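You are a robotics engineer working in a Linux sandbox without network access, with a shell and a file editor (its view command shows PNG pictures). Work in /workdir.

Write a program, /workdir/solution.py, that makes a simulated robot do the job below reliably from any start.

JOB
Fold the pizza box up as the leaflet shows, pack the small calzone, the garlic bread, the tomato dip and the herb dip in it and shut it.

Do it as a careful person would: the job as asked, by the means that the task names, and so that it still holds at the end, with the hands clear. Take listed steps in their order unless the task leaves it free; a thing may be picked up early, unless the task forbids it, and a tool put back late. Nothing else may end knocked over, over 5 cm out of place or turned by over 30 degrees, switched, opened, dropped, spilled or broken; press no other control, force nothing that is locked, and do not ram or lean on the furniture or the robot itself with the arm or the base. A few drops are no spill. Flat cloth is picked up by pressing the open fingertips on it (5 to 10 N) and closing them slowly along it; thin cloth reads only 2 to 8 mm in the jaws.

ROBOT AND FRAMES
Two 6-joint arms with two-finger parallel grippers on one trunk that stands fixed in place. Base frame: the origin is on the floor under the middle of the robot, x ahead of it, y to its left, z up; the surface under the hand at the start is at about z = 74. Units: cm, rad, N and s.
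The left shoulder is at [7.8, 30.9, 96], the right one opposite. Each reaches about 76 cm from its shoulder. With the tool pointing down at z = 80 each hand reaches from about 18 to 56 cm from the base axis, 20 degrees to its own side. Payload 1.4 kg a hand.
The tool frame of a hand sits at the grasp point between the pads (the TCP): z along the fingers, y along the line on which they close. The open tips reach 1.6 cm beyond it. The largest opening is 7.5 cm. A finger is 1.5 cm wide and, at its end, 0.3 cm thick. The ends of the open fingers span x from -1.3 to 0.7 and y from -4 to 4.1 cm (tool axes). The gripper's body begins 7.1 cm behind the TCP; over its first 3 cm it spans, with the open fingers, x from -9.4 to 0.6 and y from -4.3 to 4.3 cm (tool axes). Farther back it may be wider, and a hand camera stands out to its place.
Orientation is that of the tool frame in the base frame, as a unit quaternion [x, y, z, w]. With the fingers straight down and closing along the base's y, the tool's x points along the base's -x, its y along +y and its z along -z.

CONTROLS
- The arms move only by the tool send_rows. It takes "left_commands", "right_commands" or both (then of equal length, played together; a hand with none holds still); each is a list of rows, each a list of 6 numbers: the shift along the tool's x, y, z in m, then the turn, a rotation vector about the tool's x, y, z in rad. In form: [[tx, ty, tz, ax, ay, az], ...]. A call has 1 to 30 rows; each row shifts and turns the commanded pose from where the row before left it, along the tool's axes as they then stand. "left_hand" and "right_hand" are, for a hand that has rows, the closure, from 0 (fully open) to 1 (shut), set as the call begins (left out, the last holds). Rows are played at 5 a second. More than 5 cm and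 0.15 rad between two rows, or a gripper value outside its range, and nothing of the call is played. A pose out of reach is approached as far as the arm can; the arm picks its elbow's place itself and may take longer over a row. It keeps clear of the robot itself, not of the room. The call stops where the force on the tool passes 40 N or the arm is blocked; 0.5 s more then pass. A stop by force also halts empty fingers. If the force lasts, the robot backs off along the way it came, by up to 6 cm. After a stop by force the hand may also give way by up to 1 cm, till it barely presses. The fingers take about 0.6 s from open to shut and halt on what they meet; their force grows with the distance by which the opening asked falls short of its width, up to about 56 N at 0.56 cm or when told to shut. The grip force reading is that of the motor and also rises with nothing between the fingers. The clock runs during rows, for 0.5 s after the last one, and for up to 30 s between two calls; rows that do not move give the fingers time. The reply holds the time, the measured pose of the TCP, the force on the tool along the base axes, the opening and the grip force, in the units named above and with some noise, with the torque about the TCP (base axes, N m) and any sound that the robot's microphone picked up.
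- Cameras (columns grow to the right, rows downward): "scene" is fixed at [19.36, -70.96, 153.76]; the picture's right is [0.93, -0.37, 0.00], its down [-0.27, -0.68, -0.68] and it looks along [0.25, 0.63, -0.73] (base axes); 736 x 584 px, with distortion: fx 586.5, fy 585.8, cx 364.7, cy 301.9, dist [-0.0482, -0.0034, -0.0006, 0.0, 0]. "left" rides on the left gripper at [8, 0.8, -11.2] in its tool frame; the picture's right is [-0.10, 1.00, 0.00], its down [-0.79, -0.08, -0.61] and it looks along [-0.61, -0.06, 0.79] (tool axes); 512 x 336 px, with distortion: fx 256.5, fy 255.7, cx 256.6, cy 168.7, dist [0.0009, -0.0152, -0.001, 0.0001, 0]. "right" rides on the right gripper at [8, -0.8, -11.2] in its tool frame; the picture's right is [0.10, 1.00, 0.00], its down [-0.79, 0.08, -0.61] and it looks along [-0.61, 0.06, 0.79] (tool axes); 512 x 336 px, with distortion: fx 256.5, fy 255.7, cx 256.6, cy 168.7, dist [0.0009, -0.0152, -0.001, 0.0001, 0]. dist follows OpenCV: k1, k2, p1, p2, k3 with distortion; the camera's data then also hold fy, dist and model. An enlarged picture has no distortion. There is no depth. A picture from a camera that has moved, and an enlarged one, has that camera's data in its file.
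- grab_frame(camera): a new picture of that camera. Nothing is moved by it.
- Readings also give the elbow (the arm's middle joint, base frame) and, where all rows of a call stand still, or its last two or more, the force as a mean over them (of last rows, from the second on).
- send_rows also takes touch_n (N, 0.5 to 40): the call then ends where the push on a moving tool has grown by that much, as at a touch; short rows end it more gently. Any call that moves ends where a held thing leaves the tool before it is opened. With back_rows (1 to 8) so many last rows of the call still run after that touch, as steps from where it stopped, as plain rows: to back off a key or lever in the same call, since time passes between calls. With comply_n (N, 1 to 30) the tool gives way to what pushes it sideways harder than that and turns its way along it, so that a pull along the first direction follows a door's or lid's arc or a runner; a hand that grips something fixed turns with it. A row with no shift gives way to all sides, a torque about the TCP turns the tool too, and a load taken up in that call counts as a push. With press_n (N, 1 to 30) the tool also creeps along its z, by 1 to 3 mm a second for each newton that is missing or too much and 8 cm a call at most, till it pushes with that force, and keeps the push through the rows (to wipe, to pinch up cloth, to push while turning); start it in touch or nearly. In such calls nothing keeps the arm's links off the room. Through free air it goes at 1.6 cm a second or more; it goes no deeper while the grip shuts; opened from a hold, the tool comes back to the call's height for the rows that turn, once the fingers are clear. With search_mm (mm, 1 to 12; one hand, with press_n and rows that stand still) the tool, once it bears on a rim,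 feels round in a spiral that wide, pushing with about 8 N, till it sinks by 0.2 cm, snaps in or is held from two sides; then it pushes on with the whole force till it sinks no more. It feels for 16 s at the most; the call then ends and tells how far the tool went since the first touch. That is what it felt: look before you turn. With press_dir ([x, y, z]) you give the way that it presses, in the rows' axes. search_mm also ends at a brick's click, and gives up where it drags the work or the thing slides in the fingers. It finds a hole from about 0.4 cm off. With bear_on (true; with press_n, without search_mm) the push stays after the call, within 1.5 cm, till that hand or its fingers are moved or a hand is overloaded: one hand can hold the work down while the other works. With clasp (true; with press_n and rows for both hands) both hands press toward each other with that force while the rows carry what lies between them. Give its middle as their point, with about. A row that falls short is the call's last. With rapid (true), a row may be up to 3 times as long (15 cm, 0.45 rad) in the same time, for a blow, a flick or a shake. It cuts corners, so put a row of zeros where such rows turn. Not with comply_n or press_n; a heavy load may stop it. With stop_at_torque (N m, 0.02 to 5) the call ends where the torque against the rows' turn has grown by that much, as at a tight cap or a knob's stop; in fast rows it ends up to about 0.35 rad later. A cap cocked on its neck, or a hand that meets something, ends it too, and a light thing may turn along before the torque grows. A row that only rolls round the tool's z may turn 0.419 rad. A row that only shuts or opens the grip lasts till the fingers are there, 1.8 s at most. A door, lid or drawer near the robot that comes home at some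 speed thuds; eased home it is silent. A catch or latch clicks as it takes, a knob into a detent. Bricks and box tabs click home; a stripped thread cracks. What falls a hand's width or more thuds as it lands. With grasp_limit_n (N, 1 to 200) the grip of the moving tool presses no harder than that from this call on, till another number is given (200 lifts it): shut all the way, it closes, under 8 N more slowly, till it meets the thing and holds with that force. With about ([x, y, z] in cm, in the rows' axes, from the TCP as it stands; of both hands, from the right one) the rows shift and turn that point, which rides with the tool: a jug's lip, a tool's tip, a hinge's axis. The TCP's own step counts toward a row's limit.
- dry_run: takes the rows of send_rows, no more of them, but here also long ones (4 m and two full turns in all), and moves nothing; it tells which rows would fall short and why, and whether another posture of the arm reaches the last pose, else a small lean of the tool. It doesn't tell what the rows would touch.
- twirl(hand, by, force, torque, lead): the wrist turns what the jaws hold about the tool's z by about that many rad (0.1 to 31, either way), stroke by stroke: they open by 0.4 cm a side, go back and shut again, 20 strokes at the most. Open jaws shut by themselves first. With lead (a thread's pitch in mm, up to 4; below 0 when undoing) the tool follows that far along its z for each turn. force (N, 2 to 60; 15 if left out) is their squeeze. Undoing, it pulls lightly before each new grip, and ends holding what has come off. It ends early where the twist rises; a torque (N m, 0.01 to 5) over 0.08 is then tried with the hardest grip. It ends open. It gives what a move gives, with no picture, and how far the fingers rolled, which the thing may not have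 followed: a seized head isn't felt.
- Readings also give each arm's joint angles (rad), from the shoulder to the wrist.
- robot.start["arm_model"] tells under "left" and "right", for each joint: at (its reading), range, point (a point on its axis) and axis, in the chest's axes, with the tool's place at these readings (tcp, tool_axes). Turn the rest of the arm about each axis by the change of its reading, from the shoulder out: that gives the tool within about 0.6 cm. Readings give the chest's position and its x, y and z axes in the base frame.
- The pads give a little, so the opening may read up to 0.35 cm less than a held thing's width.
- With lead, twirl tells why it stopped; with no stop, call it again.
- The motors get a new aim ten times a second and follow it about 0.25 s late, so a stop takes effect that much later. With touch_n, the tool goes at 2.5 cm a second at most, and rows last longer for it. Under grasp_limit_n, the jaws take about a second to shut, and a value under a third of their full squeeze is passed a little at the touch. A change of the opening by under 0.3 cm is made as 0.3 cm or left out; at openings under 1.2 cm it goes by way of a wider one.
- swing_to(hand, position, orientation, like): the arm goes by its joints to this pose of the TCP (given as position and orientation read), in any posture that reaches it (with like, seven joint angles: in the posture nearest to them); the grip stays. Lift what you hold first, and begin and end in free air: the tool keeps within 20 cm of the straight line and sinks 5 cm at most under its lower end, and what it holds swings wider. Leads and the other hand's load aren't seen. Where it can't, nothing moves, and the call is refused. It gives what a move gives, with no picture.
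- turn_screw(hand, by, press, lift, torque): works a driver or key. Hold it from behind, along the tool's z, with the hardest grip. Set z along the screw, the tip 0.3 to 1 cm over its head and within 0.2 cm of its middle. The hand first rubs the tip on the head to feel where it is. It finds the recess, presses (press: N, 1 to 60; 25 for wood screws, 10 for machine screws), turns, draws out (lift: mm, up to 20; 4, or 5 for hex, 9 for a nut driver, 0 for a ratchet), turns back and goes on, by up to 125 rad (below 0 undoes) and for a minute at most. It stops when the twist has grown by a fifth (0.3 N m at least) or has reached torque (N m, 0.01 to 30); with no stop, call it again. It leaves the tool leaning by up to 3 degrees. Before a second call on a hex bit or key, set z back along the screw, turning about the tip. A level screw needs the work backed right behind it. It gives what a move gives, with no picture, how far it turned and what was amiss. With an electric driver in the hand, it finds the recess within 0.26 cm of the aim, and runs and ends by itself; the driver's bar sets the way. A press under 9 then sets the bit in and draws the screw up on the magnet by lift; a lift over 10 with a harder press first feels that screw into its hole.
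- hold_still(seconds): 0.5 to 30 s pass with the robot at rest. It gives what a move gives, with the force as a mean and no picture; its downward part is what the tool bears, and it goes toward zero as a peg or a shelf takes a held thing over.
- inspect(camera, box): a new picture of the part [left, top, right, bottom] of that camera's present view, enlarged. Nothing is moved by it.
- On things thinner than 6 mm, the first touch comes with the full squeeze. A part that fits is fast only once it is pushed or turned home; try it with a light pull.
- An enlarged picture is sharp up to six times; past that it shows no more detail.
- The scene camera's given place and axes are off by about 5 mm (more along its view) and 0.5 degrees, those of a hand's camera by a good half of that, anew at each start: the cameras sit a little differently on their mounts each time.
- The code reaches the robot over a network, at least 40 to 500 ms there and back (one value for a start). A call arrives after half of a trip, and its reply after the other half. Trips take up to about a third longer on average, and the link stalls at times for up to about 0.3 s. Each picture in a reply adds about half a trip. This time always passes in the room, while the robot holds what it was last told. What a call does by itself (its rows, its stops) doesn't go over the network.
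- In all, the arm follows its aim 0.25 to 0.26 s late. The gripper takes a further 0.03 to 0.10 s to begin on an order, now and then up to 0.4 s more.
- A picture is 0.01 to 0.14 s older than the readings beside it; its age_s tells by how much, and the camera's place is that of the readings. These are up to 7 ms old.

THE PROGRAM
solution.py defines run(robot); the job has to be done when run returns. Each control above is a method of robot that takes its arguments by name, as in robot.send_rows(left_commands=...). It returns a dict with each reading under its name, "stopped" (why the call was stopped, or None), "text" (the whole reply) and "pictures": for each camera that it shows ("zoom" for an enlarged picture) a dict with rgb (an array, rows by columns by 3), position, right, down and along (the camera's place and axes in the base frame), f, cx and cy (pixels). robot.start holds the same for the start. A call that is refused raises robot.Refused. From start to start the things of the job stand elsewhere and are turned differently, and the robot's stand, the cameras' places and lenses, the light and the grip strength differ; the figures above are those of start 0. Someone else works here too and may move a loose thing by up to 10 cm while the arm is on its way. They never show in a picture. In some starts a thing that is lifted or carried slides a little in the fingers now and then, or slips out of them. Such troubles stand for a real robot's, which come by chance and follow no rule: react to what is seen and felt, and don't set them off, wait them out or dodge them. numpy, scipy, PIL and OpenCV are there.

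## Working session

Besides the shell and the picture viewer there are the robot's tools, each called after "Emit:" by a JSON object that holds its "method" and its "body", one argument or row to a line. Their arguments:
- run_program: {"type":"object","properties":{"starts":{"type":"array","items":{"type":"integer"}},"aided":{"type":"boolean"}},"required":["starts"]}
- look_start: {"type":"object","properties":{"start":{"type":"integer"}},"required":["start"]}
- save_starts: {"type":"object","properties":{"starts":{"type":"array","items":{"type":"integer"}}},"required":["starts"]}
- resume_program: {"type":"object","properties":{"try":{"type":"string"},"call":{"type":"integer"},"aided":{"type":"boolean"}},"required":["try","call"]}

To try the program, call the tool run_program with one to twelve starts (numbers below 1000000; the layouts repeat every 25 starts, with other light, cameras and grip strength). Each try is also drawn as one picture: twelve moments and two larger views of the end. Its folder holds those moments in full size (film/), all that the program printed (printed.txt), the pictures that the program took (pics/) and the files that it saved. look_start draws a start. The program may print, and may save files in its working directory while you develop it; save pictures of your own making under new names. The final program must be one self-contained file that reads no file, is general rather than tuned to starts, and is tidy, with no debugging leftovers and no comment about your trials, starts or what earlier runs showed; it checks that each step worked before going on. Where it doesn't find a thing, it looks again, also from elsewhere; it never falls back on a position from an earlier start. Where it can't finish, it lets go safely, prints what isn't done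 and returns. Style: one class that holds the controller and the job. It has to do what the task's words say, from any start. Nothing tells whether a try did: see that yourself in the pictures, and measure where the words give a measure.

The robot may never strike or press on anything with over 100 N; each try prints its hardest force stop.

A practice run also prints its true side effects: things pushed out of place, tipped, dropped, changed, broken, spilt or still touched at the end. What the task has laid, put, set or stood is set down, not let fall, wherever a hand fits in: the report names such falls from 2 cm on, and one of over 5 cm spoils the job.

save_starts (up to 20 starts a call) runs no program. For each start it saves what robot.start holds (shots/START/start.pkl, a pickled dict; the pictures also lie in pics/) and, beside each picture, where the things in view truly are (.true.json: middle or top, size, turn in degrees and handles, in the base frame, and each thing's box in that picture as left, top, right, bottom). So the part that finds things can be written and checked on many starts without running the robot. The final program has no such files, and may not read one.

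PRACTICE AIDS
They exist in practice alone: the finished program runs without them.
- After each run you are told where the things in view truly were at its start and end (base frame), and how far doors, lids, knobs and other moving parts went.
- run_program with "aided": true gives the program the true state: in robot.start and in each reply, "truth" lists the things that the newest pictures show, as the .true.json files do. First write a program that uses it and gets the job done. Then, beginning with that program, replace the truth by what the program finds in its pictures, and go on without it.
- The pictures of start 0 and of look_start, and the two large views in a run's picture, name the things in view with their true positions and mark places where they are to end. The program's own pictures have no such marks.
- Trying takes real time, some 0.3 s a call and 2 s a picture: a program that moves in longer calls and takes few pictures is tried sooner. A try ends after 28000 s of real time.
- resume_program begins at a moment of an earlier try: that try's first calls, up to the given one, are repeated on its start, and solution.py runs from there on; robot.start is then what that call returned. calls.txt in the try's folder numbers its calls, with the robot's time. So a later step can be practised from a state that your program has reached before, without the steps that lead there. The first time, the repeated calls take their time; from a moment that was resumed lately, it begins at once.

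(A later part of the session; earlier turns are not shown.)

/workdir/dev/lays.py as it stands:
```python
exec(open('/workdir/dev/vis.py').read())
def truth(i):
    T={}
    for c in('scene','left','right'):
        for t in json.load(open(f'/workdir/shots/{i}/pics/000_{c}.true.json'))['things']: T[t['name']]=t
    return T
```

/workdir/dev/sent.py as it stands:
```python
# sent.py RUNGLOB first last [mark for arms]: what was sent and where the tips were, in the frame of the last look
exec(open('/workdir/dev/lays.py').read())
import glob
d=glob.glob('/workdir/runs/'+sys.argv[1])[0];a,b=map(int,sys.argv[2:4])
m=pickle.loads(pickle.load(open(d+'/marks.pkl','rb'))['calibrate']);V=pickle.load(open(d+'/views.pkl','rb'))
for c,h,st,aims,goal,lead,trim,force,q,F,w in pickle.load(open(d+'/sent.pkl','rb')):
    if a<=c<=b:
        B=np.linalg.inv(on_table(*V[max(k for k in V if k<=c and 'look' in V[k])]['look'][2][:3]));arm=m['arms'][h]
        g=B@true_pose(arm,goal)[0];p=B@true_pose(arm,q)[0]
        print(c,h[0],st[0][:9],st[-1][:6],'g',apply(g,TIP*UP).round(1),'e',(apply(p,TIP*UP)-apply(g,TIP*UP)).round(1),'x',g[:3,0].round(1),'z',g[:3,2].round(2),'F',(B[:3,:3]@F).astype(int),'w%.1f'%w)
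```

View /workdir/tmp/v.png

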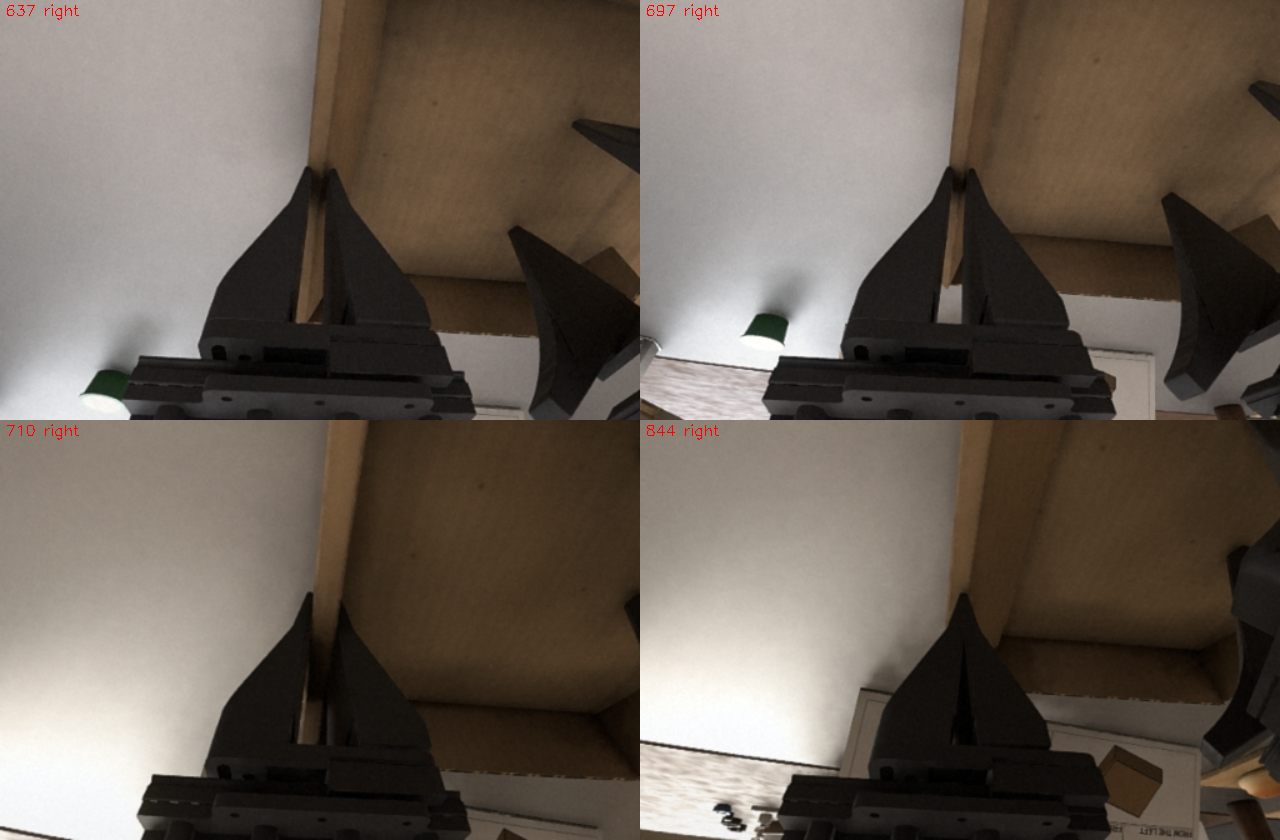

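```bash
cd /workdir && sed -n 420,437p src/f_steps.py; sed -n 22,42p src/e_ways.py; sed -n 219,314p src/c_motion.py; sed -n '/== make_room/,$p' runs/072_start87/log.txt | tail -22 | cut -c1-160
```

```text
    def press_wall_top(self):
        """Presses the seated tabs fully home."""
        hand = self.front_hand
        if self.arms[self.rear_hand].force.any():
            self.lift_off(self.rear_hand)
        self.rest(self.rear_hand)
        way = self.best(hand, self.press_options([(0, -9.6)], 5.3, OPEN, (90, 270), 18), FRONT)
        self.travel(hand, way.poses[0], OPEN)
        self.follow(hand, shift(.7 * UP) @ way.poses[1])
        self.settle(hand)
        self.follow(hand, way.poses[1], pace=.5)
        for newtons in (10, 18, 26):
            self.push(hand, -newtons * UP)
        self.note('top', hand, pic=True)
        self.lift_off(hand)
        self.look_at_front()

    # ------------------------------------------------------------ creasing the lid
        return way

    @staticmethod
    def press_options(points, height=CARD, width=OPEN, yaws=range(0, 360, 30), most=36):
        """Both fingertips set down on the card."""
        return [option([shift(x, y, height + z + .55 * abs(sin(lean))) @ turn(UP, yaw) @ finger_pose(0, lean=lean)
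                        for z in (3, 0)], width, (lean / most) ** 2)
                for (x, y), yaw, lean in itertools.product(points, yaws, np.linspace(-most, most, 7))]

    def hold_way(self, hand, options, newtons, work):
        """The best way to press the base down; work tells what the other hand's task costs beside it."""
        least, best = np.inf, None
        for way in self.rate(hand, options, self.solids(), self.box)[:100]:
            if way.cost < least:
                way.cost += work(claimed(self.arms[hand], way.poses[1], -newtons * UP, way.width))
                least, best = min((least, best), (way.cost, way), key=lambda pair: pair[0])
        if least > 25:
            raise RuntimeError('the %s hand cannot hold the box down' % hand)
        self.P('hold %.1f' % least)
        return best

    def solids(self, without=(), box=None, **folds):
        """All that the arms have to keep clear of."""
        named = dict(self.things)
        if self.box is not None:
            poses = panel_poses(self.box if box is None else box, {**self.folds, **folds})
            for name, panel in PANELS.items():
                named[name] = block(poses[name], panel.corners.min(0) - CARD / 2 * UP,
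                                    panel.corners.max(0) + CARD / 2 * UP)
        return [TABLE_TOP] + [solid for name, solid in named.items() if name not in without]

    def gaps(self, hand, q, width, solids):
        """The arm's balls in some postures, their gaps to the solids, and the joints' play."""
        arm = self.arms[hand]
        body = balls(arm, q, width)
        gap = np.min([block_distance(solid, body.middle) for solid in solids], 0)
        for solid in ROBOT_BODY:
            gap[:, 5:] = np.minimum(gap[:, 5:], block_distance(solid, body.middle[:, 5:]))
        wrist = len(arm.balls)
        to_upper_arm = np.linalg.norm(body.middle[:, wrist:, None] - body.middle[:, None, :6:2], axis=3).min(2)
        gap[:, wrist:] = np.minimum(gap[:, wrist:], to_upper_arm - 6)
        return body, gap - body.radius, np.minimum(q - arm.low, arm.high - q).min(1)

    def rate(self, hand, options, solids, frame=np.eye(4)):
        """The options, given in a frame, that the hand can carry out: the cheapest first."""
        arm = self.arms[hand]

        def reach(poses, margin):
            q, spare = solve(arm, poses)
            q, spare = q.reshape(len(poses), -1, 6), spare.reshape(len(poses), -1).min(1)
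            return q, spare, (spare > 8 * margin) & ((q > arm.low + margin) & (q < arm.high - margin)).all((1, 2))

        if not options:
            return []
        poses = frame @ np.array([way.poses for way in options])
        q, _, fits = reach(poses, 0)
        if not fits.any():
            return []
        options, poses, q = list(itertools.compress(options, fits)), poses[fits], q[fits].reshape(-1, 6)
        body, gaps, play = self.gaps(hand, q, options[0].width, solids)
        tight = np.maximum((1 - gaps / body.room)[:, ~body.at_tip].max(1), 1 - play / .4)
        q, spare, fits = reach(poses @ np.linalg.inv(true_pose(arm, q)).reshape(poses.shape) @ poses, .06)
        tight = np.maximum(tight.reshape(len(poses), -1).max(1), .8 - spare / 5)
        rated = []
        for k, middle in enumerate(np.split(body.middle, len(poses))):
            if fits[k] and tight[k] <= TOO_TIGHT:
                way = SimpleNamespace(**vars(options[k]), hand=hand, q=q[k])
                way.poses = poses[k]
                way.cost += tightness_cost(tight[k]) + self.variety * self.random.random()
                way.body = SimpleNamespace(middle=middle, radius=body.radius)
                rated.append(way)
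        return sorted(rated, key=lambda way: way.cost)

    @staticmethod
    def best_beside(ways, body):
        """The best of the rated ways, and its cost, with the other arm where body says."""
        cost, best = np.inf, None
        for way in ways:
            if way.cost >= cost:
                break
            total = way.cost + tightness_cost(crowding(way.body, body))
            if total < cost:
                cost, best = total, way
        return cost, best

    def best(self, hand, options, without=(), alone=False, frame=None):
        """The best of the options, given in the frame of the box, beside the other arm or alone."""
        ways = self.rate(hand, options, self.solids(without), self.box if frame is None else frame)
        cost, way = self.best_beside(ways, self.claim(OTHER[hand], alone))
        if cost > 25:
            raise RuntimeError('the %s hand cannot get at its work' % hand)
        way.cost = cost
        return way

    @staticmethod
    def best_chain(stages, body):
        """One rated pose from each stage, beside the other arm's body: the cost and the poses."""
        if not all(stages):
            return np.inf, None
        costs, chains, last = np.zeros(1), [[]], None
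        for ways in stages:
            q = np.array([way.q[0] for way in ways])
            moves = np.zeros((1, len(q))) if last is None else cdist(last, q, 'sqeuclidean')
            own = [way.cost + tightness_cost(crowding(way.body, body)) for way in ways]
            total = costs[:, None] + 2 * moves + 4 * moves ** 2 + own
            chains = [chains[k] + [way.poses[0]] for k, way in zip(total.argmin(0), ways)]
            costs, last = total.min(0), q
        return costs.min() / len(stages), np.array(chains[costs.argmin()])

    def body(self, hand):
        arm = self.arms[hand]
        return balls(arm, solve(arm, self.pose(hand))[0], self.reading[hand + '_grip_width'])

    def claim(self, hand, resting=False):
        arm = self.arms[hand]
        return claimed(arm, self.rest_pose(hand) if resting else self.goal(hand), arm.force, arm.width)

 seat 1425 r [-6.4 -10.3 1.5] e [-0.5 0. -0.7] F [3 0 11] w0.94
 held 7.1 N 1436 r [-6.3 -10.3 2.3] e [0.2 0.1 0.1] F [0 0 -7] w0.97
 seat 1445 r [-7. -10.4 1.3] e [-0.6 -0. -0.9] F [4 1 7] w0.94
look 1456 0.70 [39.1 -11.8 8.3] fr=52(53) to=31(34) in=84(81) lfe=77(84)
 stroke 1475 r [0.2 -10. 4.7] e [0.2 -0.2 3.6] F [-1 0 23] w0.65 lfe=90 fr=90 in=130
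look 1486 0.71 [39.2 -11.7 8.3] fr=52(53) to=30(31) in=82(81) lfe=77(84)
 stroke 1505 r [1. -10.2 1.1] e [-0.5 -0.4 -0.1] F [1 -1 0] w0.83 lfe=90 fr=91 to=57 in=122
 held 8.3 N 1516 r [0.9 -10.2 2.1] e [-0.1 -0. -0.1] F [0 0 -1] w0.94
 seat 1525 r [-0.1 -10.3 1.1] e [-1.2 -0.1 -1.1] F [6 0 10] w0.94
 held 7.0 N 1536 r [0. -10.2 2.3] e [0.2 0.1 0.1] F [1 0 -5] w0.97
 seat 1545 r [-1.7 -10.3 0.6] e [-1.6 0. -1.6] F [7 3 5] w0.94
 held 5.3 N 1554 r [-1.6 -10.1 2.1] e [0.1 0.2 -0.1] F [1 0 0] w1.04
 seat 1563 r [-2.3 -10.3 1.5] e [-0.6 0. -0.7] F [4 1 14] w0.86
 held 8.3 N 1578 r [-2.1 -10.3 2.4] e [0.2 0. 0.2] F [2 0 0] w0.94
 seat 1587 r [-3.3 -10.4 0.9] e [-0.9 -0.1 -1.3] F [7 3 11] w0.94
 held 7.2 N 1604 r [-3. -10.3 2.4] e [0.2 0.1 0.2] F [2 1 0] w0.94
 seat 1613 r [-3.9 -10.4 1.5] e [-0.6 -0. -0.7] F [4 2 16] w0.83
 held 6.3 N 1628 r [-3.6 -10.3 2.3] e [0.3 0.1 0.1] F [3 1 0] w1.01
 seat 1637 r [-4.1 -10.4 1.7] e [-0.2 -0. -0.5] F [6 2 17] w0.83
look 1648 0.68 [39.2 -12. 8.1] fr=53(53) to=24(34) in=91(81) lfe=77(84)
FAIL 1648 roll_front:2079 RuntimeError: the tabs do not go into their slots
 end
```

```bash
cd /workdir && sed -n 518,635p src/f_steps.py; sed -n 250,311p src/e_ways.py; sed -n 200,252p src/d_looking.py
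```

```text
    # ------------------------------------------------------------ packing

    def pick(self, name, hand, target):
        """Takes an item lightly, so that it can be set down at the target; returns the way there."""
        item = ITEMS[name]
        for again in range(4):
            before = self.places[name]
            self.locate(name, hand)
            steady = again and apart(before, self.places[name]) < .6
            way = self.moving_way(name, hand, target)
            self.travel(hand, way.poses[0], OPEN)
            self.settle(hand, .25)
            seen = self.spot(name, self.view(hand))
            if (2 if seen is None else apart(seen, self.places[name])) > (2.5 if steady else 1.3):
                continue
            self.follow(hand, way.poses[1], pace=1)
            self.settle(hand, .2)
            width = self.pinch(hand, item.squeeze, rows=12)
            self.note('picked %.1f N' % self.reading[hand + '_finger_force'], hand)
            if item.size[1] - 2 < width < item.size[1] + 1.2:
                return way
            self.release(hand)
            self.follow(hand, way.poses[0])
        raise RuntimeError('the %s cannot be taken' % name)

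    def move_item(self, name, hand, target):
        """Picks an item up and sets it down at a pose, unless it slips out on the way."""
        self.rest(OTHER[hand])
        way = self.pick(name, hand, target)
        width = self.reading[hand + '_grip_width']
        above, down = way.setting.poses
        route = np.concatenate([way.poses[1:], way.carrying.poses, [shift(0, 0, 1.2) @ down]])
        try:
            for poses in (route[1], route[2:-1], route[-1]):
                self.follow(hand, poses, pace=2.5)
                self.settle(hand, .3)
                if self.reading[hand + '_grip_width'] < width - 2:
                    self.grip(hand, OPEN)
                    return self.lift_off(hand)
            self.follow(hand, shift(0, 0, -.1) @ down, pace=.4)
        except RuntimeError:
            reached = np.linalg.norm((route - self.pose(hand))[:, :3, 3], axis=1).argmin()
            self.holder, self.held_at = hand, route[reached::-1]
            raise
        self.settle(hand, .2)
        self.note('set', hand)
        self.release(hand, way.setting.width)
        self.follow(hand, above)
        self.set_place(name, target)

    def make_room(self):
        """Sets dips that stand where the box will be worked on aside."""
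        for name in sorted((name for name in ITEMS if 'dip' in name), key=lambda name: -abs(self.places[name][1, 3])):
            for _ in range(3):
                x, y, _ = here = self.places[name][:3, 3]
                if x > 62 or abs(y) > 45:
                    break
                hand = self.side_of(name)
                spots = GRID[cv2.erode(np.uint8(self.bare_table), np.ones((19, 19))) > 0]
                spots = spots[(spots[:, 1] * np.sign(y) > 50) & (spots[:, 0] > self.table_edge + 5)
                              & (np.linalg.norm((spots - self.arms[hand].point[0])[:, :2], axis=1) < 52)]
                for solid in self.solids([name])[1:]:
                    spots = spots[block_distance(solid, spots) > 7]
                if not len(spots):
                    break
                self.move_item(name, hand, shift(spots[np.linalg.norm(spots - here, axis=1).argmin()]))
                self.locate(name, hand)
        for hand in HANDS:
            self.rest(hand)

    def hemmed_in(self, name, hand, by):
        """Whether an item is much easier to take once another one has gone."""
        costs = [min((way.cost for way in self.rate(hand, self.grasp_options(ITEMS[name]),
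                                                    self.solids(gone), self.places[name])), default=99)
                 for gone in ([name], [name, by])]
        return costs[0] > costs[1] + 3

    def draw_board(self, hand, distance=3.5):
        """Draws the board a little nearer by the fingertips, for food that lies at the end of the reach."""
        board = self.places['board']
        toward = unit((self.arms[hand].point[0] - board[:3, 3]) * (1, 1, 0))
        ways = [apply(turn(UP, angle - yaw_of(board)), toward)[:2] for angle in (0, -12, 12)]
        points = [way / np.max(abs(way) / (BOARD.size[:2] / 2 - 1.3)) for way in ways]
        self.rest(OTHER[hand])
        self.press(self.best(hand, self.press_options(points, BOARD.size[2], 0), ['board'], frame=board), 10)
        start, self.board_drawn = self.tip(hand), True
        for _ in range(2):
            missing = distance - (self.tip(hand) - start) @ toward
            self.follow(hand, shift(missing * toward) @ self.goal(hand), pace=.4)
            self.note('drawn', hand)
        self.release(hand, 0)
        self.lift_off(hand)
        for name, place in self.places.items():
            if name == 'board' or place[2, 3] > TABLE + BOARD.size[2] / 2:
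                self.set_place(name, shift(distance * toward) @ place)

    def pack(self, name):
        hand, item = self.side_of(name), ITEMS[name]
        on_board = self.places[name][2, 3] > TABLE + BOARD.size[2] / 2
        if on_board and not self.board_drawn and apart(self.places[name], shift(self.arms[hand].point[0])) > 64.5:
            self.draw_board(hand)
        if name == 'calzone' and self.hemmed_in(name, hand, 'garlic bread'):
            self.pack('garlic bread')
        for left in range(4, -1, -1):
            facing = self.box @ turn(UP, 180 * (self.front_hand == 'left'))
            target = facing @ shift(*item.place, CARD) @ turn(UP, 90)
            miss = np.linalg.inv(target) @ self.places[name]
            askew = 4 * abs(miss[1, 0]) if len(item.yaws) > 1 else 0
            if max(np.linalg.norm(miss[:2, 3]), askew) < 1.5 + self.variety:
                return
            if left:
                self.move_item(name, hand, target)
                self.look(hand)
                self.locate(name, hand)
        raise RuntimeError('the %s does not get to its place' % name)

    # ------------------------------------------------------------ shutting
    # ------------------------------------------------------------ ways of moving the food

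    @staticmethod
    def grasp_options(item):
        """The hand comes down around an item: a dip is taken by its middle, the domed food by its foot."""
        round_ = len(item.yaws) == 1
        grips = itertools.product([0], range(0, 180, 15)) if round_ else itertools.product(
            (-3, -1.5, 0, 1.5, 3), range(-20, 21, 10))
        options = []
        for (along, yaw), tilt, lean, roll in itertools.product(grips, item.tilts, range(-52, 53, 4), (0, 180)):
            pose = turn(UP, yaw) @ finger_pose(0, tilt, lean, roll)
            if round_:
                depth = np.interp(abs(lean), (40, 48), (1.3, .5))
                pose = shift(0, 0, 2.4) @ pose @ shift(depth * .6 - .3, 0, depth)
            else:
                pose = shift(along, 0, .55 * abs(sin(lean)) + OPEN / 2 * abs(sin(tilt))) @ pose
            cost = along ** 2 / 2 + (tilt / 8) ** 2 + (lean / 25) ** 2 + (0 if round_ else yaw ** 2 / 100)
            options.append(option([shift(0, 0, 5) @ pose, pose], OPEN, cost))
        return options

    def setting_way(self, name, hand, grasp, target):
        """The hand sets an item down that it has taken at the pose grasp; it may land a little askew."""
        item, options = ITEMS[name], []
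        for yaw, lean, tilt in itertools.product(
                range(0, 360, 15 if len(item.yaws) == 1 else 180), range(-24, 25, 6), (-6, 0, 6)):
            askew = spin(np.radians((tilt, lean, 0)), (-.5, 0, .3))
            pose = target @ turn(UP, yaw) @ np.linalg.inv(self.places[name]) @ grasp @ askew
            cost = (lean / 12) ** 2 + (tilt / 5) ** 2 + np.square(difference(grasp, pose)[3:]).sum() / 2
            options.append(option([shift(0, 0, 5) @ pose, pose], item.size[1] + 1.2, cost))
        return self.best(hand, options, [name], frame=np.eye(4))

    def carrying_way(self, name, hand, grasp, end):
        """The lowest way on which the hand takes an item from the pose grasp to above the pose end."""
        arm, size, shares = self.arms[hand], ITEMS[name].size, np.linspace(0, 1, 25)
        yaw, options = yaw_of(end @ np.linalg.inv(grasp)), []
        step = difference(grasp, turn(UP, -yaw, end[:3, 3]) @ end)
        for around in (yaw, yaw - 360 * np.sign(yaw)):
            straight = [nudge(nudge(grasp, step * share), np.radians(np.r_[0, 0, 0, around * share * UP]))
                        for share in shares]
            for bow, height, rising in itertools.product(
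                    range(-21, 22, 7), (2, 5, 7.5, 10, 14, 18, 22), (0, .2, .4, .6)):
                heights = np.interp(shares, (rising - .2, rising, .61, 1), (2, height, height, min(height, 7.5)))
                poses = np.array(straight)
                poses[:, :3, 3] += np.c_[bow * np.sin(np.pi * shares), heights] @ [unit(np.cross(UP, step[:3])), UP]
                options.append(option(poses, size[1], heights.mean() / 3 + abs(bow) / 20))
        a, b, _ = size / 2 - 1.5
        middles = list(itertools.product((-a, 0, a), (-b, b), [1.5]))
        arm.load = np.c_[apply(np.linalg.inv(grasp) @ self.places[name], middles), np.full(6, 1.5)]
        try:
            return self.best(hand, options, [name], frame=np.eye(4))
        finally:
            arm.load = arm.load[:0]

    def moving_way(self, name, hand, target):
        """The best grasp of an item from which there are ways to carry it and to set it down."""
        for way in self.rate(hand, self.grasp_options(ITEMS[name]), self.solids([name]), self.places[name])[:60]:
            with contextlib.suppress(RuntimeError):
                way.setting = self.setting_way(name, hand, way.poses[1], target)
                way.carrying = self.carrying_way(name, hand, way.poses[1], way.setting.poses[1])
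                self.P('carry', name, '%.1f %.1f %.1f' % (way.cost, way.setting.cost, way.carrying.cost), way.carrying.poses[::6, 2, 3] - TABLE)
                return way
        raise RuntimeError('no hand can get at the ' + name)
        raise RuntimeError('the box does not look as it should')

    def set_place(self, name, pose):
        size = {**ITEMS, 'board': BOARD}[name].size
        self.places[name], self.things[name] = pose, block(pose, size * (-.5, -.5, 0), size * (.5, .5, 1))

    def side_of(self, name):
        return HANDS[int(self.places[name][1, 3] < 0)]

    def search(self, names, turns=(-35,)):
        """Finds roughly where items lie, anywhere on the table."""
        views = self.overview(turns)
        for name in names:
            _, *place = find_item(views, ITEMS[name], table_grid((self.table_edge, -70), (80, 70), .3))
            self.set_place(name, on_table(*place))
        return views

    def locate(self, name, hand):
        """Finds an item exactly, from close above it."""
        for turns in ((-45, 0), (-20, 30), ()):
            around = self.places[name][:3, 3]
            way = min(self.vantages(hand, [around], (24, 34), 30),
                      key=lambda way: way.cost / 2 + 8 * unit(around - way.view.pose[:3, 3])[2])
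            self.travel(hand, way.poses[0], OPEN)
            place = self.spot(name, self.view(hand))
            if place is not None:
                return self.set_place(name, place)
            if turns:
                self.search([name], turns)
        raise RuntimeError('the %s is not found' % name)

    def spot(self, name, view):
        """Where a picture shows an item near its last place: in the box, on the board or on the table."""
        around = self.places[name][:2, 3]
        grid = table_grid(around - 16, around + 16, .16)
        _, *place = find_item([view], ITEMS[name], grid + .5 * UP)
        ring = apply(on_table(*place), oval(*ITEMS[name].size[:2] + 3))
        floor = float(merged(brownness(from_above(view, ring[None]))[0]) > .45)
        if abs(apply(np.linalg.inv(self.box), ring.mean(0))).max() < 10:
            floor = CARD
        score, *place = find_item([view], ITEMS[name], grid + floor * UP)
        self.P('spot', name, '%.2f' % score, vec(*place), floor)
        return shift(0, 0, floor) @ on_table(*place) if score > .4 else None

    def find_things(self):
        views = self.search(ITEMS)
        for name in ITEMS:
            self.locate(name, self.side_of(name))
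        between = (self.places['calzone'] + self.places['garlic bread'])[:2, 3] / 2
        views.append(self.view(self.side_of('garlic bread')))
        _, *place = find_item(views, BOARD, table_grid(between - 18, between + 18, .4))
        self.set_place('board', on_table(*place))
        self.things.pop('unseen things', None)
```

```bash
cd /workdir && for n in 84 96 69; do echo "--- $n"; grep -E "spot" runs/072_start$n/log.txt | head -4;  sed -n '/== fold_flap/,/== pack herb/p' runs/072_start$n/log.txt | cut -c1-170 | head -42; done
```

```text
--- 84
spot calzone 0.89 [65.48 42.6 260. ] 1.0
spot garlic bread 0.83 [63.1 29.92 76. ] 1.0
spot tomato dip 0.75 [57.56 -38.34 0. ] 0.0
spot herb dip 0.64 [42.1 -40.88 0. ] 0.0
== fold_flap: call 1191, 1501 s, real 2914
spot calzone 0.89 [65.48 42.6 260. ] 1.0
carry calzone 10.3 7.3 4.9 [4.58 9.94 9.81 9.67 9.53]
spot calzone 0.84 [65.64 43.56 256. ] 1.0
 picked 4.1 N l [30.4 50.1 1.3] e [-0. 0.1 -0.1] F [1 0 0] w4.50
!! 1221 stopped in row 8 (left hand): the held thing left the tool; the comman
look 1236 0.80 [39.9 -11.6 5.7] lfe=96(90) rfe=97(90)
spot calzone 0.87 [65.96 38.12 264. ] 1.0
spot calzone 0.83 [66.12 38.12 268. ] 1.0
FAIL 1242 pack:2291 move_item:2208 pick:2189 moving_way:1661 RuntimeError: no hand can get at the calzone
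 end
spot calzone 0.81 [66.28 38.6 272. ] 1.0
FAIL 1269 pack:2291 move_item:2208 pick:2189 moving_way:1661 RuntimeError: no hand can get at the calzone
 end
look 1291 0.78 [39.9 -11.5 5.7] lfe=97(90)
spot calzone 0.86 [66.12 38.12 268. ] 1.0
FAIL 1294 pack:2291 move_item:2208 pick:2189 moving_way:1661 RuntimeError: no hand can get at the calzone
 end
--- 96
spot calzone 0.84 [74.08 42.3 188. ] 1.0
spot garlic bread 0.85 [62.28 40.22 12. ] 1.0
spot tomato dip 0.72 [31.24 -23.64 0. ] 0.0
spot herb dip 0.65 [44.16 -31.88 0. ] 0.0
== fold_flap: call 1067, 1266 s, real 2437
 drawn l [17.5 48.2 0.1] e [-0.4 -0.3 -1.2] F [5 1 2] w0.00
 drawn l [17.3 48.3 -0.1] e [-0.9 -0.3 -1.4] F [0 0 6] w0.00
spot garlic bread 0.84 [62.84 40.4 8. ] 1.0
carry garlic bread 1.6 2.3 3.8 [10.17 10. 9.84 9.67 9.5 ]
spot garlic bread 0.67 [62.36 40.08 8. ] 1.0
 picked 7.2 N l [27.8 49.4 1.2] e [-0. -0.1 -0. ] F [0 0 1] w3.71
 set l [4. 3.1 0.5] e [0.1 -0.1 0.1] F [0 0 8] w3.71
spot garlic bread 0.82 [44.08 -8.06 96. ] 0.27
spot calzone 0.86 [74.32 42.16 188. ] 1.0
carry calzone 8.7 6.5 4.2 [5.11 12.96 12.81 11.76 10.01]
spot calzone 0.61 [73.36 42.16 188. ] 1.0
!! 1165 stopped in row 12 (left hand): the held thing left the tool; the comma
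 picked 0.1 N l [37.8 50.2 1.2] e [-0.2 0.2 -0.9] F [0 0 1] w0.00
spot calzone 0.80 [78.48 42.64 212. ] 1.0
FAIL 1176 pack:2291 move_item:2208 pick:2189 moving_way:1661 RuntimeError: no hand can get at the calzone
 end
look 1198 0.68 [39.9 -11.4 5.7] lfe=97(90)
spot calzone 0.81 [78.48 42.48 212. ] 1.0
FAIL 1203 pack:2291 move_item:2208 pick:2189 moving_way:1661 RuntimeError: no hand can get at the calzone
 end
spot calzone 0.81 [78.32 42.48 212. ] 1.0
FAIL 1228 pack:2291 move_item:2208 pick:2189 moving_way:1661 RuntimeError: no hand can get at the calzone
 end
--- 69
spot calzone 0.92 [54.76 48. 276. ] 1.0
spot garlic bread 0.78 [56.6 34.82 96. ] 1.0
spot tomato dip 0.72 [41.9 -53.36 0. ] 0.0
spot herb dip 0.66 [51.66 -46.44 0. ] 0.0
== fold_flap: call 1001, 1394 s, real 2761
spot calzone 0.93 [54.6 48. 276. ] 1.0
carry calzone 0.8 3.6 5.7 [4.68 7.46 16.24 13.69 9.3 ]
spot calzone 0.94 [54.92 48.16 276. ] 1.0
 picked 5.4 N l [20.5 57.9 1. ] e [-0. -0. -0.1] F [1 0 0] w4.58
!! 1035 stopped in row 7 (left hand): the held thing left the tool; the comman
look 1058 0.78 [39.9 -11.8 5.8] lfe=97(90) rfe=98(90)
spot calzone 0.88 [46.28 43.2 268. ] 0.0
spot calzone 0.93 [46.12 43.68 272. ] 0.0
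carry calzone 0.0 6.0 5.4 [3.6 6.65 15.71 13.43 9.32]
spot calzone 0.92 [45.96 43.04 272. ] 0.0
 picked 3.8 N l [13.3 54.4 0.4] e [1.5 -0.1 0.4] F [-3 0 16] w4.45
 set l [-3.5 2.8 1. ] e [-0. -0.1 0.9] F [1 -2 0] w4.36
spot calzone 0.92 [35.96 -8.83 92. ] 0.27
== calzone: call 1131, 1550 s, real 2939
spot garlic bread 0.82 [57.4 34.98 96. ] 1.0
carry garlic bread 1.6 12.0 4.1 [5.23 7.99 16.75 14.18 9.77]
spot garlic bread 0.83 [57.24 35.46 96. ] 1.0
 picked 5.3 N l [22.4 44.8 1.7] e [0.4 0.1 0. ] F [-2 0 1] w3.83
 set l [4. 2.2 0.9] e [-0. -0.2 0.2] F [-2 3 4] w3.83
spot garlic bread 0.83 [44. -8.97 96. ] 0.27
== garlic: call 1197, 1624 s, real 3038
spot tomato dip 0.73 [41.74 -53.2 0. ] 0.0
carry tomato dip 0.0 2.5 2.2 [4.7 4.77 7.58 10.4 10.47]
spot tomato dip 0.67 [42.06 -53.2 0. ] 0.0
 picked 6.2 N r [-2.7 -41.5 1.2] e [0.3 -0.2 0.1] F [0 0 0] w4.62
 set r [-5.5 -5.2 1.3] e [-0.3 -0.1 0. ] F [0 0 2] w4.60
look 1248 0.77 [40. -11.8 5.9] lfe=100(90) rfe=99(90)
spot tomato dip 0.68 [35.24 -17.28 0. ] 0.27
== tomato: call 1251, 1690 s, real 3109
spot herb dip 0.64 [51.5 -46.76 0. ] 0.0
carry herb dip 0.0 1.3 2.2 [4.7 4.77 7.59 10.4 10.47]
spot herb dip 0.65 [51.5 -46.76 0. ] 0.0
 picked 4.9 N r [7.7 -36.5 1.1] e [0. -0. 0.] F [0 0 0] w4.59
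 set r [5.2 -5.2 1.3] e [-0. -0.1 0. ] F [0 0 4] w4.59
look 1294 0.77 [40. -11.7 5.9] lfe=97(90) rfe=97(90)
spot herb dip 0.68 [45.34 -16.09 0. ] 0.27
== herb: call 1297, 1744 s, real 3167
look 1302 0.74 [40.1 -11.8 5.9] lfe=97(90) rfe=96(90)
look 1327 0.72 [40.1 -11.8 5.9] ba=5 li=13(11) fl=56(58) lfe=97(90) rfe=96(90)
brace 0.08333333333333333 [-0.17 0.92 1.62 0.87 0.62 -0.28]
 swung l [-0. 7.4 9.2] e [-0. -0.7 0.5] F [-2 4 2] w0.00 ba=90 li=32
```

```bash
cd /workdir && export OMP_NUM_THREADS=1; ls runs/072_start69; tail -5 runs/072_start69/printed.txt | cut -c1-600; python3 dev/sent.py 072_start69 1020 1125 | cut -c1-170; grep -n -E "^ *(1035|1036|1034) " runs/072_start69/calls.txt | cut -c1-400; grep -h "1035" runs/072_start69/log.txt | cut -c1-400
```

```text
calls.txt
film
film.png
log.txt
marks.pkl
pics
pics.pkl
printed.txt
sent.pkl
solution.py
views.pkl
1021 l pick grip g [20.6 57.9  1.1] e [0.5 0.  0.1] x [-0.   1.   0.2] z [-0.    0.21 -0.98] F [-3  0  0] w7.5
1023 l pick grip g [20.6 57.9  1.1] e [ 0.2  0.  -0. ] x [-0.   1.   0.2] z [-0.    0.21 -0.98] F [4 0 0] w7.5
1025 l pick grip g [20.6 57.9  1.1] e [-0.  -0.  -0.1] x [-0.   1.   0.2] z [-0.    0.21 -0.98] F [1 0 0] w4.6
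1027 l pack follow g [20.6 57.9  3.1] e [-0.1 -0.1 -0.3] x [-0.   1.   0.2] z [-0.    0.21 -0.98] F [ 0  0 -1] w4.6
1029 l move_item grip g [20.6 57.9  3.1] e [ 0.1 -0.1  0.3] x [-0.   1.   0.2] z [-0.    0.21 -0.98] F [-1  0  0] w4.6
1031 l move_item grip g [20.6 57.9  3.1] e [-0.4 -0.1 -0.2] x [-0.   1.   0.2] z [-0.    0.21 -0.98] F [4 0 0] w4.6
1033 l move_item grip g [20.6 57.9  3.1] e [-0.2 -0.1 -0.1] x [-0.   1.   0.2] z [-0.    0.21 -0.98] F [0 0 0] w4.6
1039 l follow send g [-3.5  2.6  7.7] e [ 0.  -0.1 -0.4] x [ 0.   1.  -0.1] z [ 0.   -0.1  -0.99] F [-2  3 -1] w0.1
1039 r follow send g [-13.7 -24.5  19. ] e [-0.1  0.1 -0. ] x [-0.9 -0.5 -0.2] z [ 0.15  0.08 -0.98] F [1 0 0] w7.5
1039 l pack follow g [-3.5  2.6  7.7] e [ 0.  -0.1 -0.4] x [ 0.   1.  -0.1] z [ 0.   -0.1  -0.99] F [-2  3 -1] w0.1
1041 l move_item grip g [-3.5  2.6  7.7] e [-0.1  0.1 -0.5] x [ 0.   1.  -0.1] z [ 0.   -0.1  -0.99] F [ 1 -4  0] w0.1
1043 l move_item grip g [-3.5  2.6  7.7] e [-0.2  0.3 -0.3] x [ 0.   1.  -0.1] z [ 0.   -0.1  -0.99] F [ 2 -3  1] w0.1
1045 l move_item grip g [-3.5  2.6  7.7] e [ 0.4 -0.8  0.8] x [ 0.   1.  -0.1] z [ 0.   -0.1  -0.99] F [0 0 0] w0.1
1047 l move_item grip g [-3.5  2.6  7.7] e [ 0.  -0.1  0. ] x [ 0.   1.  -0.1] z [ 0.   -0.1  -0.99] F [0 0 1] w0.1
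1049 l pack grip g [-3.5  2.6  7.7] e [-0.2  0.3 -0.5] x [ 0.   1.  -0.1] z [ 0.   -0.1  -0.99] F [0 0 0] w7.5
1051 l lift_off follow g [-3.5  2.6  7.7] e [-0.2  0.3 -0.5] x [ 0.   1.  -0.1] z [ 0.   -0.1  -0.99] F [1 0 1] w7.5
1053 l move_item follow g [-3.5  2.6 10.7] e [-0.1 -0.  -0.3] x [-0.   1.  -0.1] z [-0.   -0.1  -0.99] F [-2  3  0] w7.5
1055 l look travel g [-3.2  2.4  8.9] e [-0.   0.3 -0.4] x [-0.5  0.8 -0.3] z [ 0.26 -0.14 -0.95] F [ 2 -2  0] w7.5
1062 l locate travel g [19.8 58.6 10.6] e [-0.2 -0.  -0.5] x [ 0.5 -0.8  0.2] z [ 0.16 -0.17 -0.97] F [-2 -1  0] w7.5
1065 l locate travel g [ 9.2 57.  11.5] e [-0.3 -0.2 -0.4] x [ 0.5 -0.7  0.5] z [ 0.32 -0.37 -0.87] F [ 2  1 -1] w7.5
1068 l pick travel g [11.8 54.5  5. ] e [-0.   0.  -0.3] x [-0.1 -1.  -0. ] z [ 0.  0. -1.] F [-1  0  0] w7.5
1070 l pick grip g [11.8 54.5  5. ] e [-0.1  0.  -0.2] x [-0.1 -1.  -0. ] z [ 0.  0. -1.] F [-2  0  0] w7.5
1073 l move_item follow g [11.8 54.5 -0. ] e [-0.1  0.   0.7] x [-0.1 -1.  -0. ] z [ 0.  0. -1.] F [-1  0  7] w7.5
1075 l pick grip g [11.8 54.5 -0. ] e [-0.1  0.   0.7] x [-0.1 -1.  -0. ] z [ 0.  0. -1.] F [-3  0  8] w7.5
1077 l pick grip g [11.8 54.5 -0. ] e [-0.1  0.   0.7] x [-0.1 -1.  -0. ] z [ 0.  0. -1.] F [-4  2 12] w7.5
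1079 l pick grip g [11.8 54.5 -0. ] e [-0.1 -0.   0.6] x [-0.1 -1.  -0. ] z [ 0.  0. -1.] F [-4  0 13] w7.5
1081 l pick grip g [11.8 54.5 -0. ] e [-0.1 -0.   0.6] x [-0.1 -1.  -0. ] z [ 0.  0. -1.] F [-6  1 18] w7.5
1083 l pick grip g [11.8 54.5 -0. ] e [ 1.5 -0.1  0.4] x [-0.1 -1.  -0. ] z [ 0.  0. -1.] F [-3  0 16] w4.5
1085 l pack follow g [11.8 54.5  2. ] e [ 0.1  0.  -0.4] x [-0.1 -1.  -0. ] z [ 0.  0. -1.] F [ 0  0 -2] w4.5
1087 l move_item grip g [11.8 54.5  2. ] e [ 0.1 -0.  -0.1] x [-0.1 -1.  -0. ] z [ 0.  0. -1.] F [ 0  0 -2] w4.5
1091 l pack follow g [-3.5  2.9  7.7] e [-0.3  0.1 -0.4] x [ 0.   1.  -0.1] z [ 0.   -0.1  -0.99] F [-1  3  0] w4.5
1093 l move_item grip g [-3.5  2.9  7.7] e [-0.2  0.3 -0.5] x [ 0.   1.  -0.1] z [ 0.   -0.1  -0.99] F [-2  4  0] w4.5
1095 l move_item grip g [-3.5  2.9  7.7] e [-0.2  0.4 -0.3] x [ 0.   1.  -0.1] z [ 0.   -0.1  -0.99] F [-1  4  0] w4.5
1097 l move_item grip g [-3.5  2.9  7.7] e [ 0.  -0.  -0.1] x [ 0.   1.  -0.1] z [ 0.   -0.1  -0.99] F [-1  4 -1] w4.5
1099 l pack follow g [-3.5  2.9  1.4] e [-0.6  0.8 -0.6] x [ 0.   1.  -0.1] z [ 0.   -0.1  -0.99] F [ 1 -1  5] w4.3
1101 l move_item grip g [-3.5  2.9  1.4] e [-0.4  0.5 -0.4] x [ 0.   1.  -0.1] z [ 0.   -0.1  -0.99] F [0 1 4] w4.3
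1103 l move_item grip g [-3.5  2.9  1.4] e [-0.5  0.4 -0.4] x [ 0.   1.  -0.1] z [ 0.   -0.1  -0.99] F [-1  1  2] w4.3
1105 l move_item grip g [-3.5  2.9  1.4] e [-0.3  0.1 -0.2] x [ 0.   1.  -0.1] z [ 0.   -0.1  -0.99] F [-1  3  0] w4.3
1107 l move_item grip g [-3.5  2.9  1.4] e [-0.1 -0.2 -0.2] x [ 0.   1.  -0.1] z [ 0.   -0.1  -0.99] F [-2  3  0] w4.3
1109 l pack follow g [-3.5  2.9  0.1] e [-0.1 -0.1  0.6] x [ 0.   1.  -0.1] z [ 0.   -0.1  -0.99] F [ 1 -1 11] w4.4
1111 l move_item grip g [-3.5  2.9  0.1] e [-0.1 -0.2  0.6] x [ 0.   1.  -0.1] z [ 0.   -0.1  -0.99] F [ 0  1 11] w4.4
1113 l move_item grip g [-3.5  2.9  0.1] e [-0.1 -0.1  0.5] x [ 0.   1.  -0.1] z [ 0.   -0.1  -0.99] F [-2  1  9] w4.4
1115 l move_item grip g [-3.5  2.9  0.1] e [-0.1 -0.1  0.5] x [ 0.   1.  -0.1] z [ 0.   -0.1  -0.99] F [-2  3 10] w4.4
1117 l move_item grip g [-3.5  2.9  0.1] e [-0.  -0.1  0.9] x [ 0.   1.  -0.1] z [ 0.   -0.1  -0.99] F [ 1 -2  0] w4.4
1119 l move_item grip g [-3.5  2.8  1. ] e [-0.2 -0.1 -0. ] x [-0.   1.  -0.1] z [ 0.   -0.12 -0.99] F [ 2 -3  2] w4.4
1121 l move_item grip g [-3.5  2.8  1. ] e [-0.2 -0.1  0.1] x [-0.   1.  -0.1] z [ 0.   -0.12 -0.99] F [0 0 0] w6.6
1123 l pack follow g [-3.5  2.9  5.2] e [ 0.  -0.   0.1] x [ 0.   1.  -0.1] z [ 0.   -0.1  -0.99] F [0 0 0] w6.6
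1125 l look travel g [0.8 6.9 8.9] e [-0.3  0.4 -0.3] x [ 0.   0.9 -0.5] z [-0.07 -0.48 -0.87] F [ 2 -2  0] w7.5
1034:1034 1440.6 s dry_run
1035:1035 1443.3 s send_rows
1036:1036 1443.6 s dry_run
!! 1035 stopped in row 7 (left hand): the held thing left the tool; the comman
```

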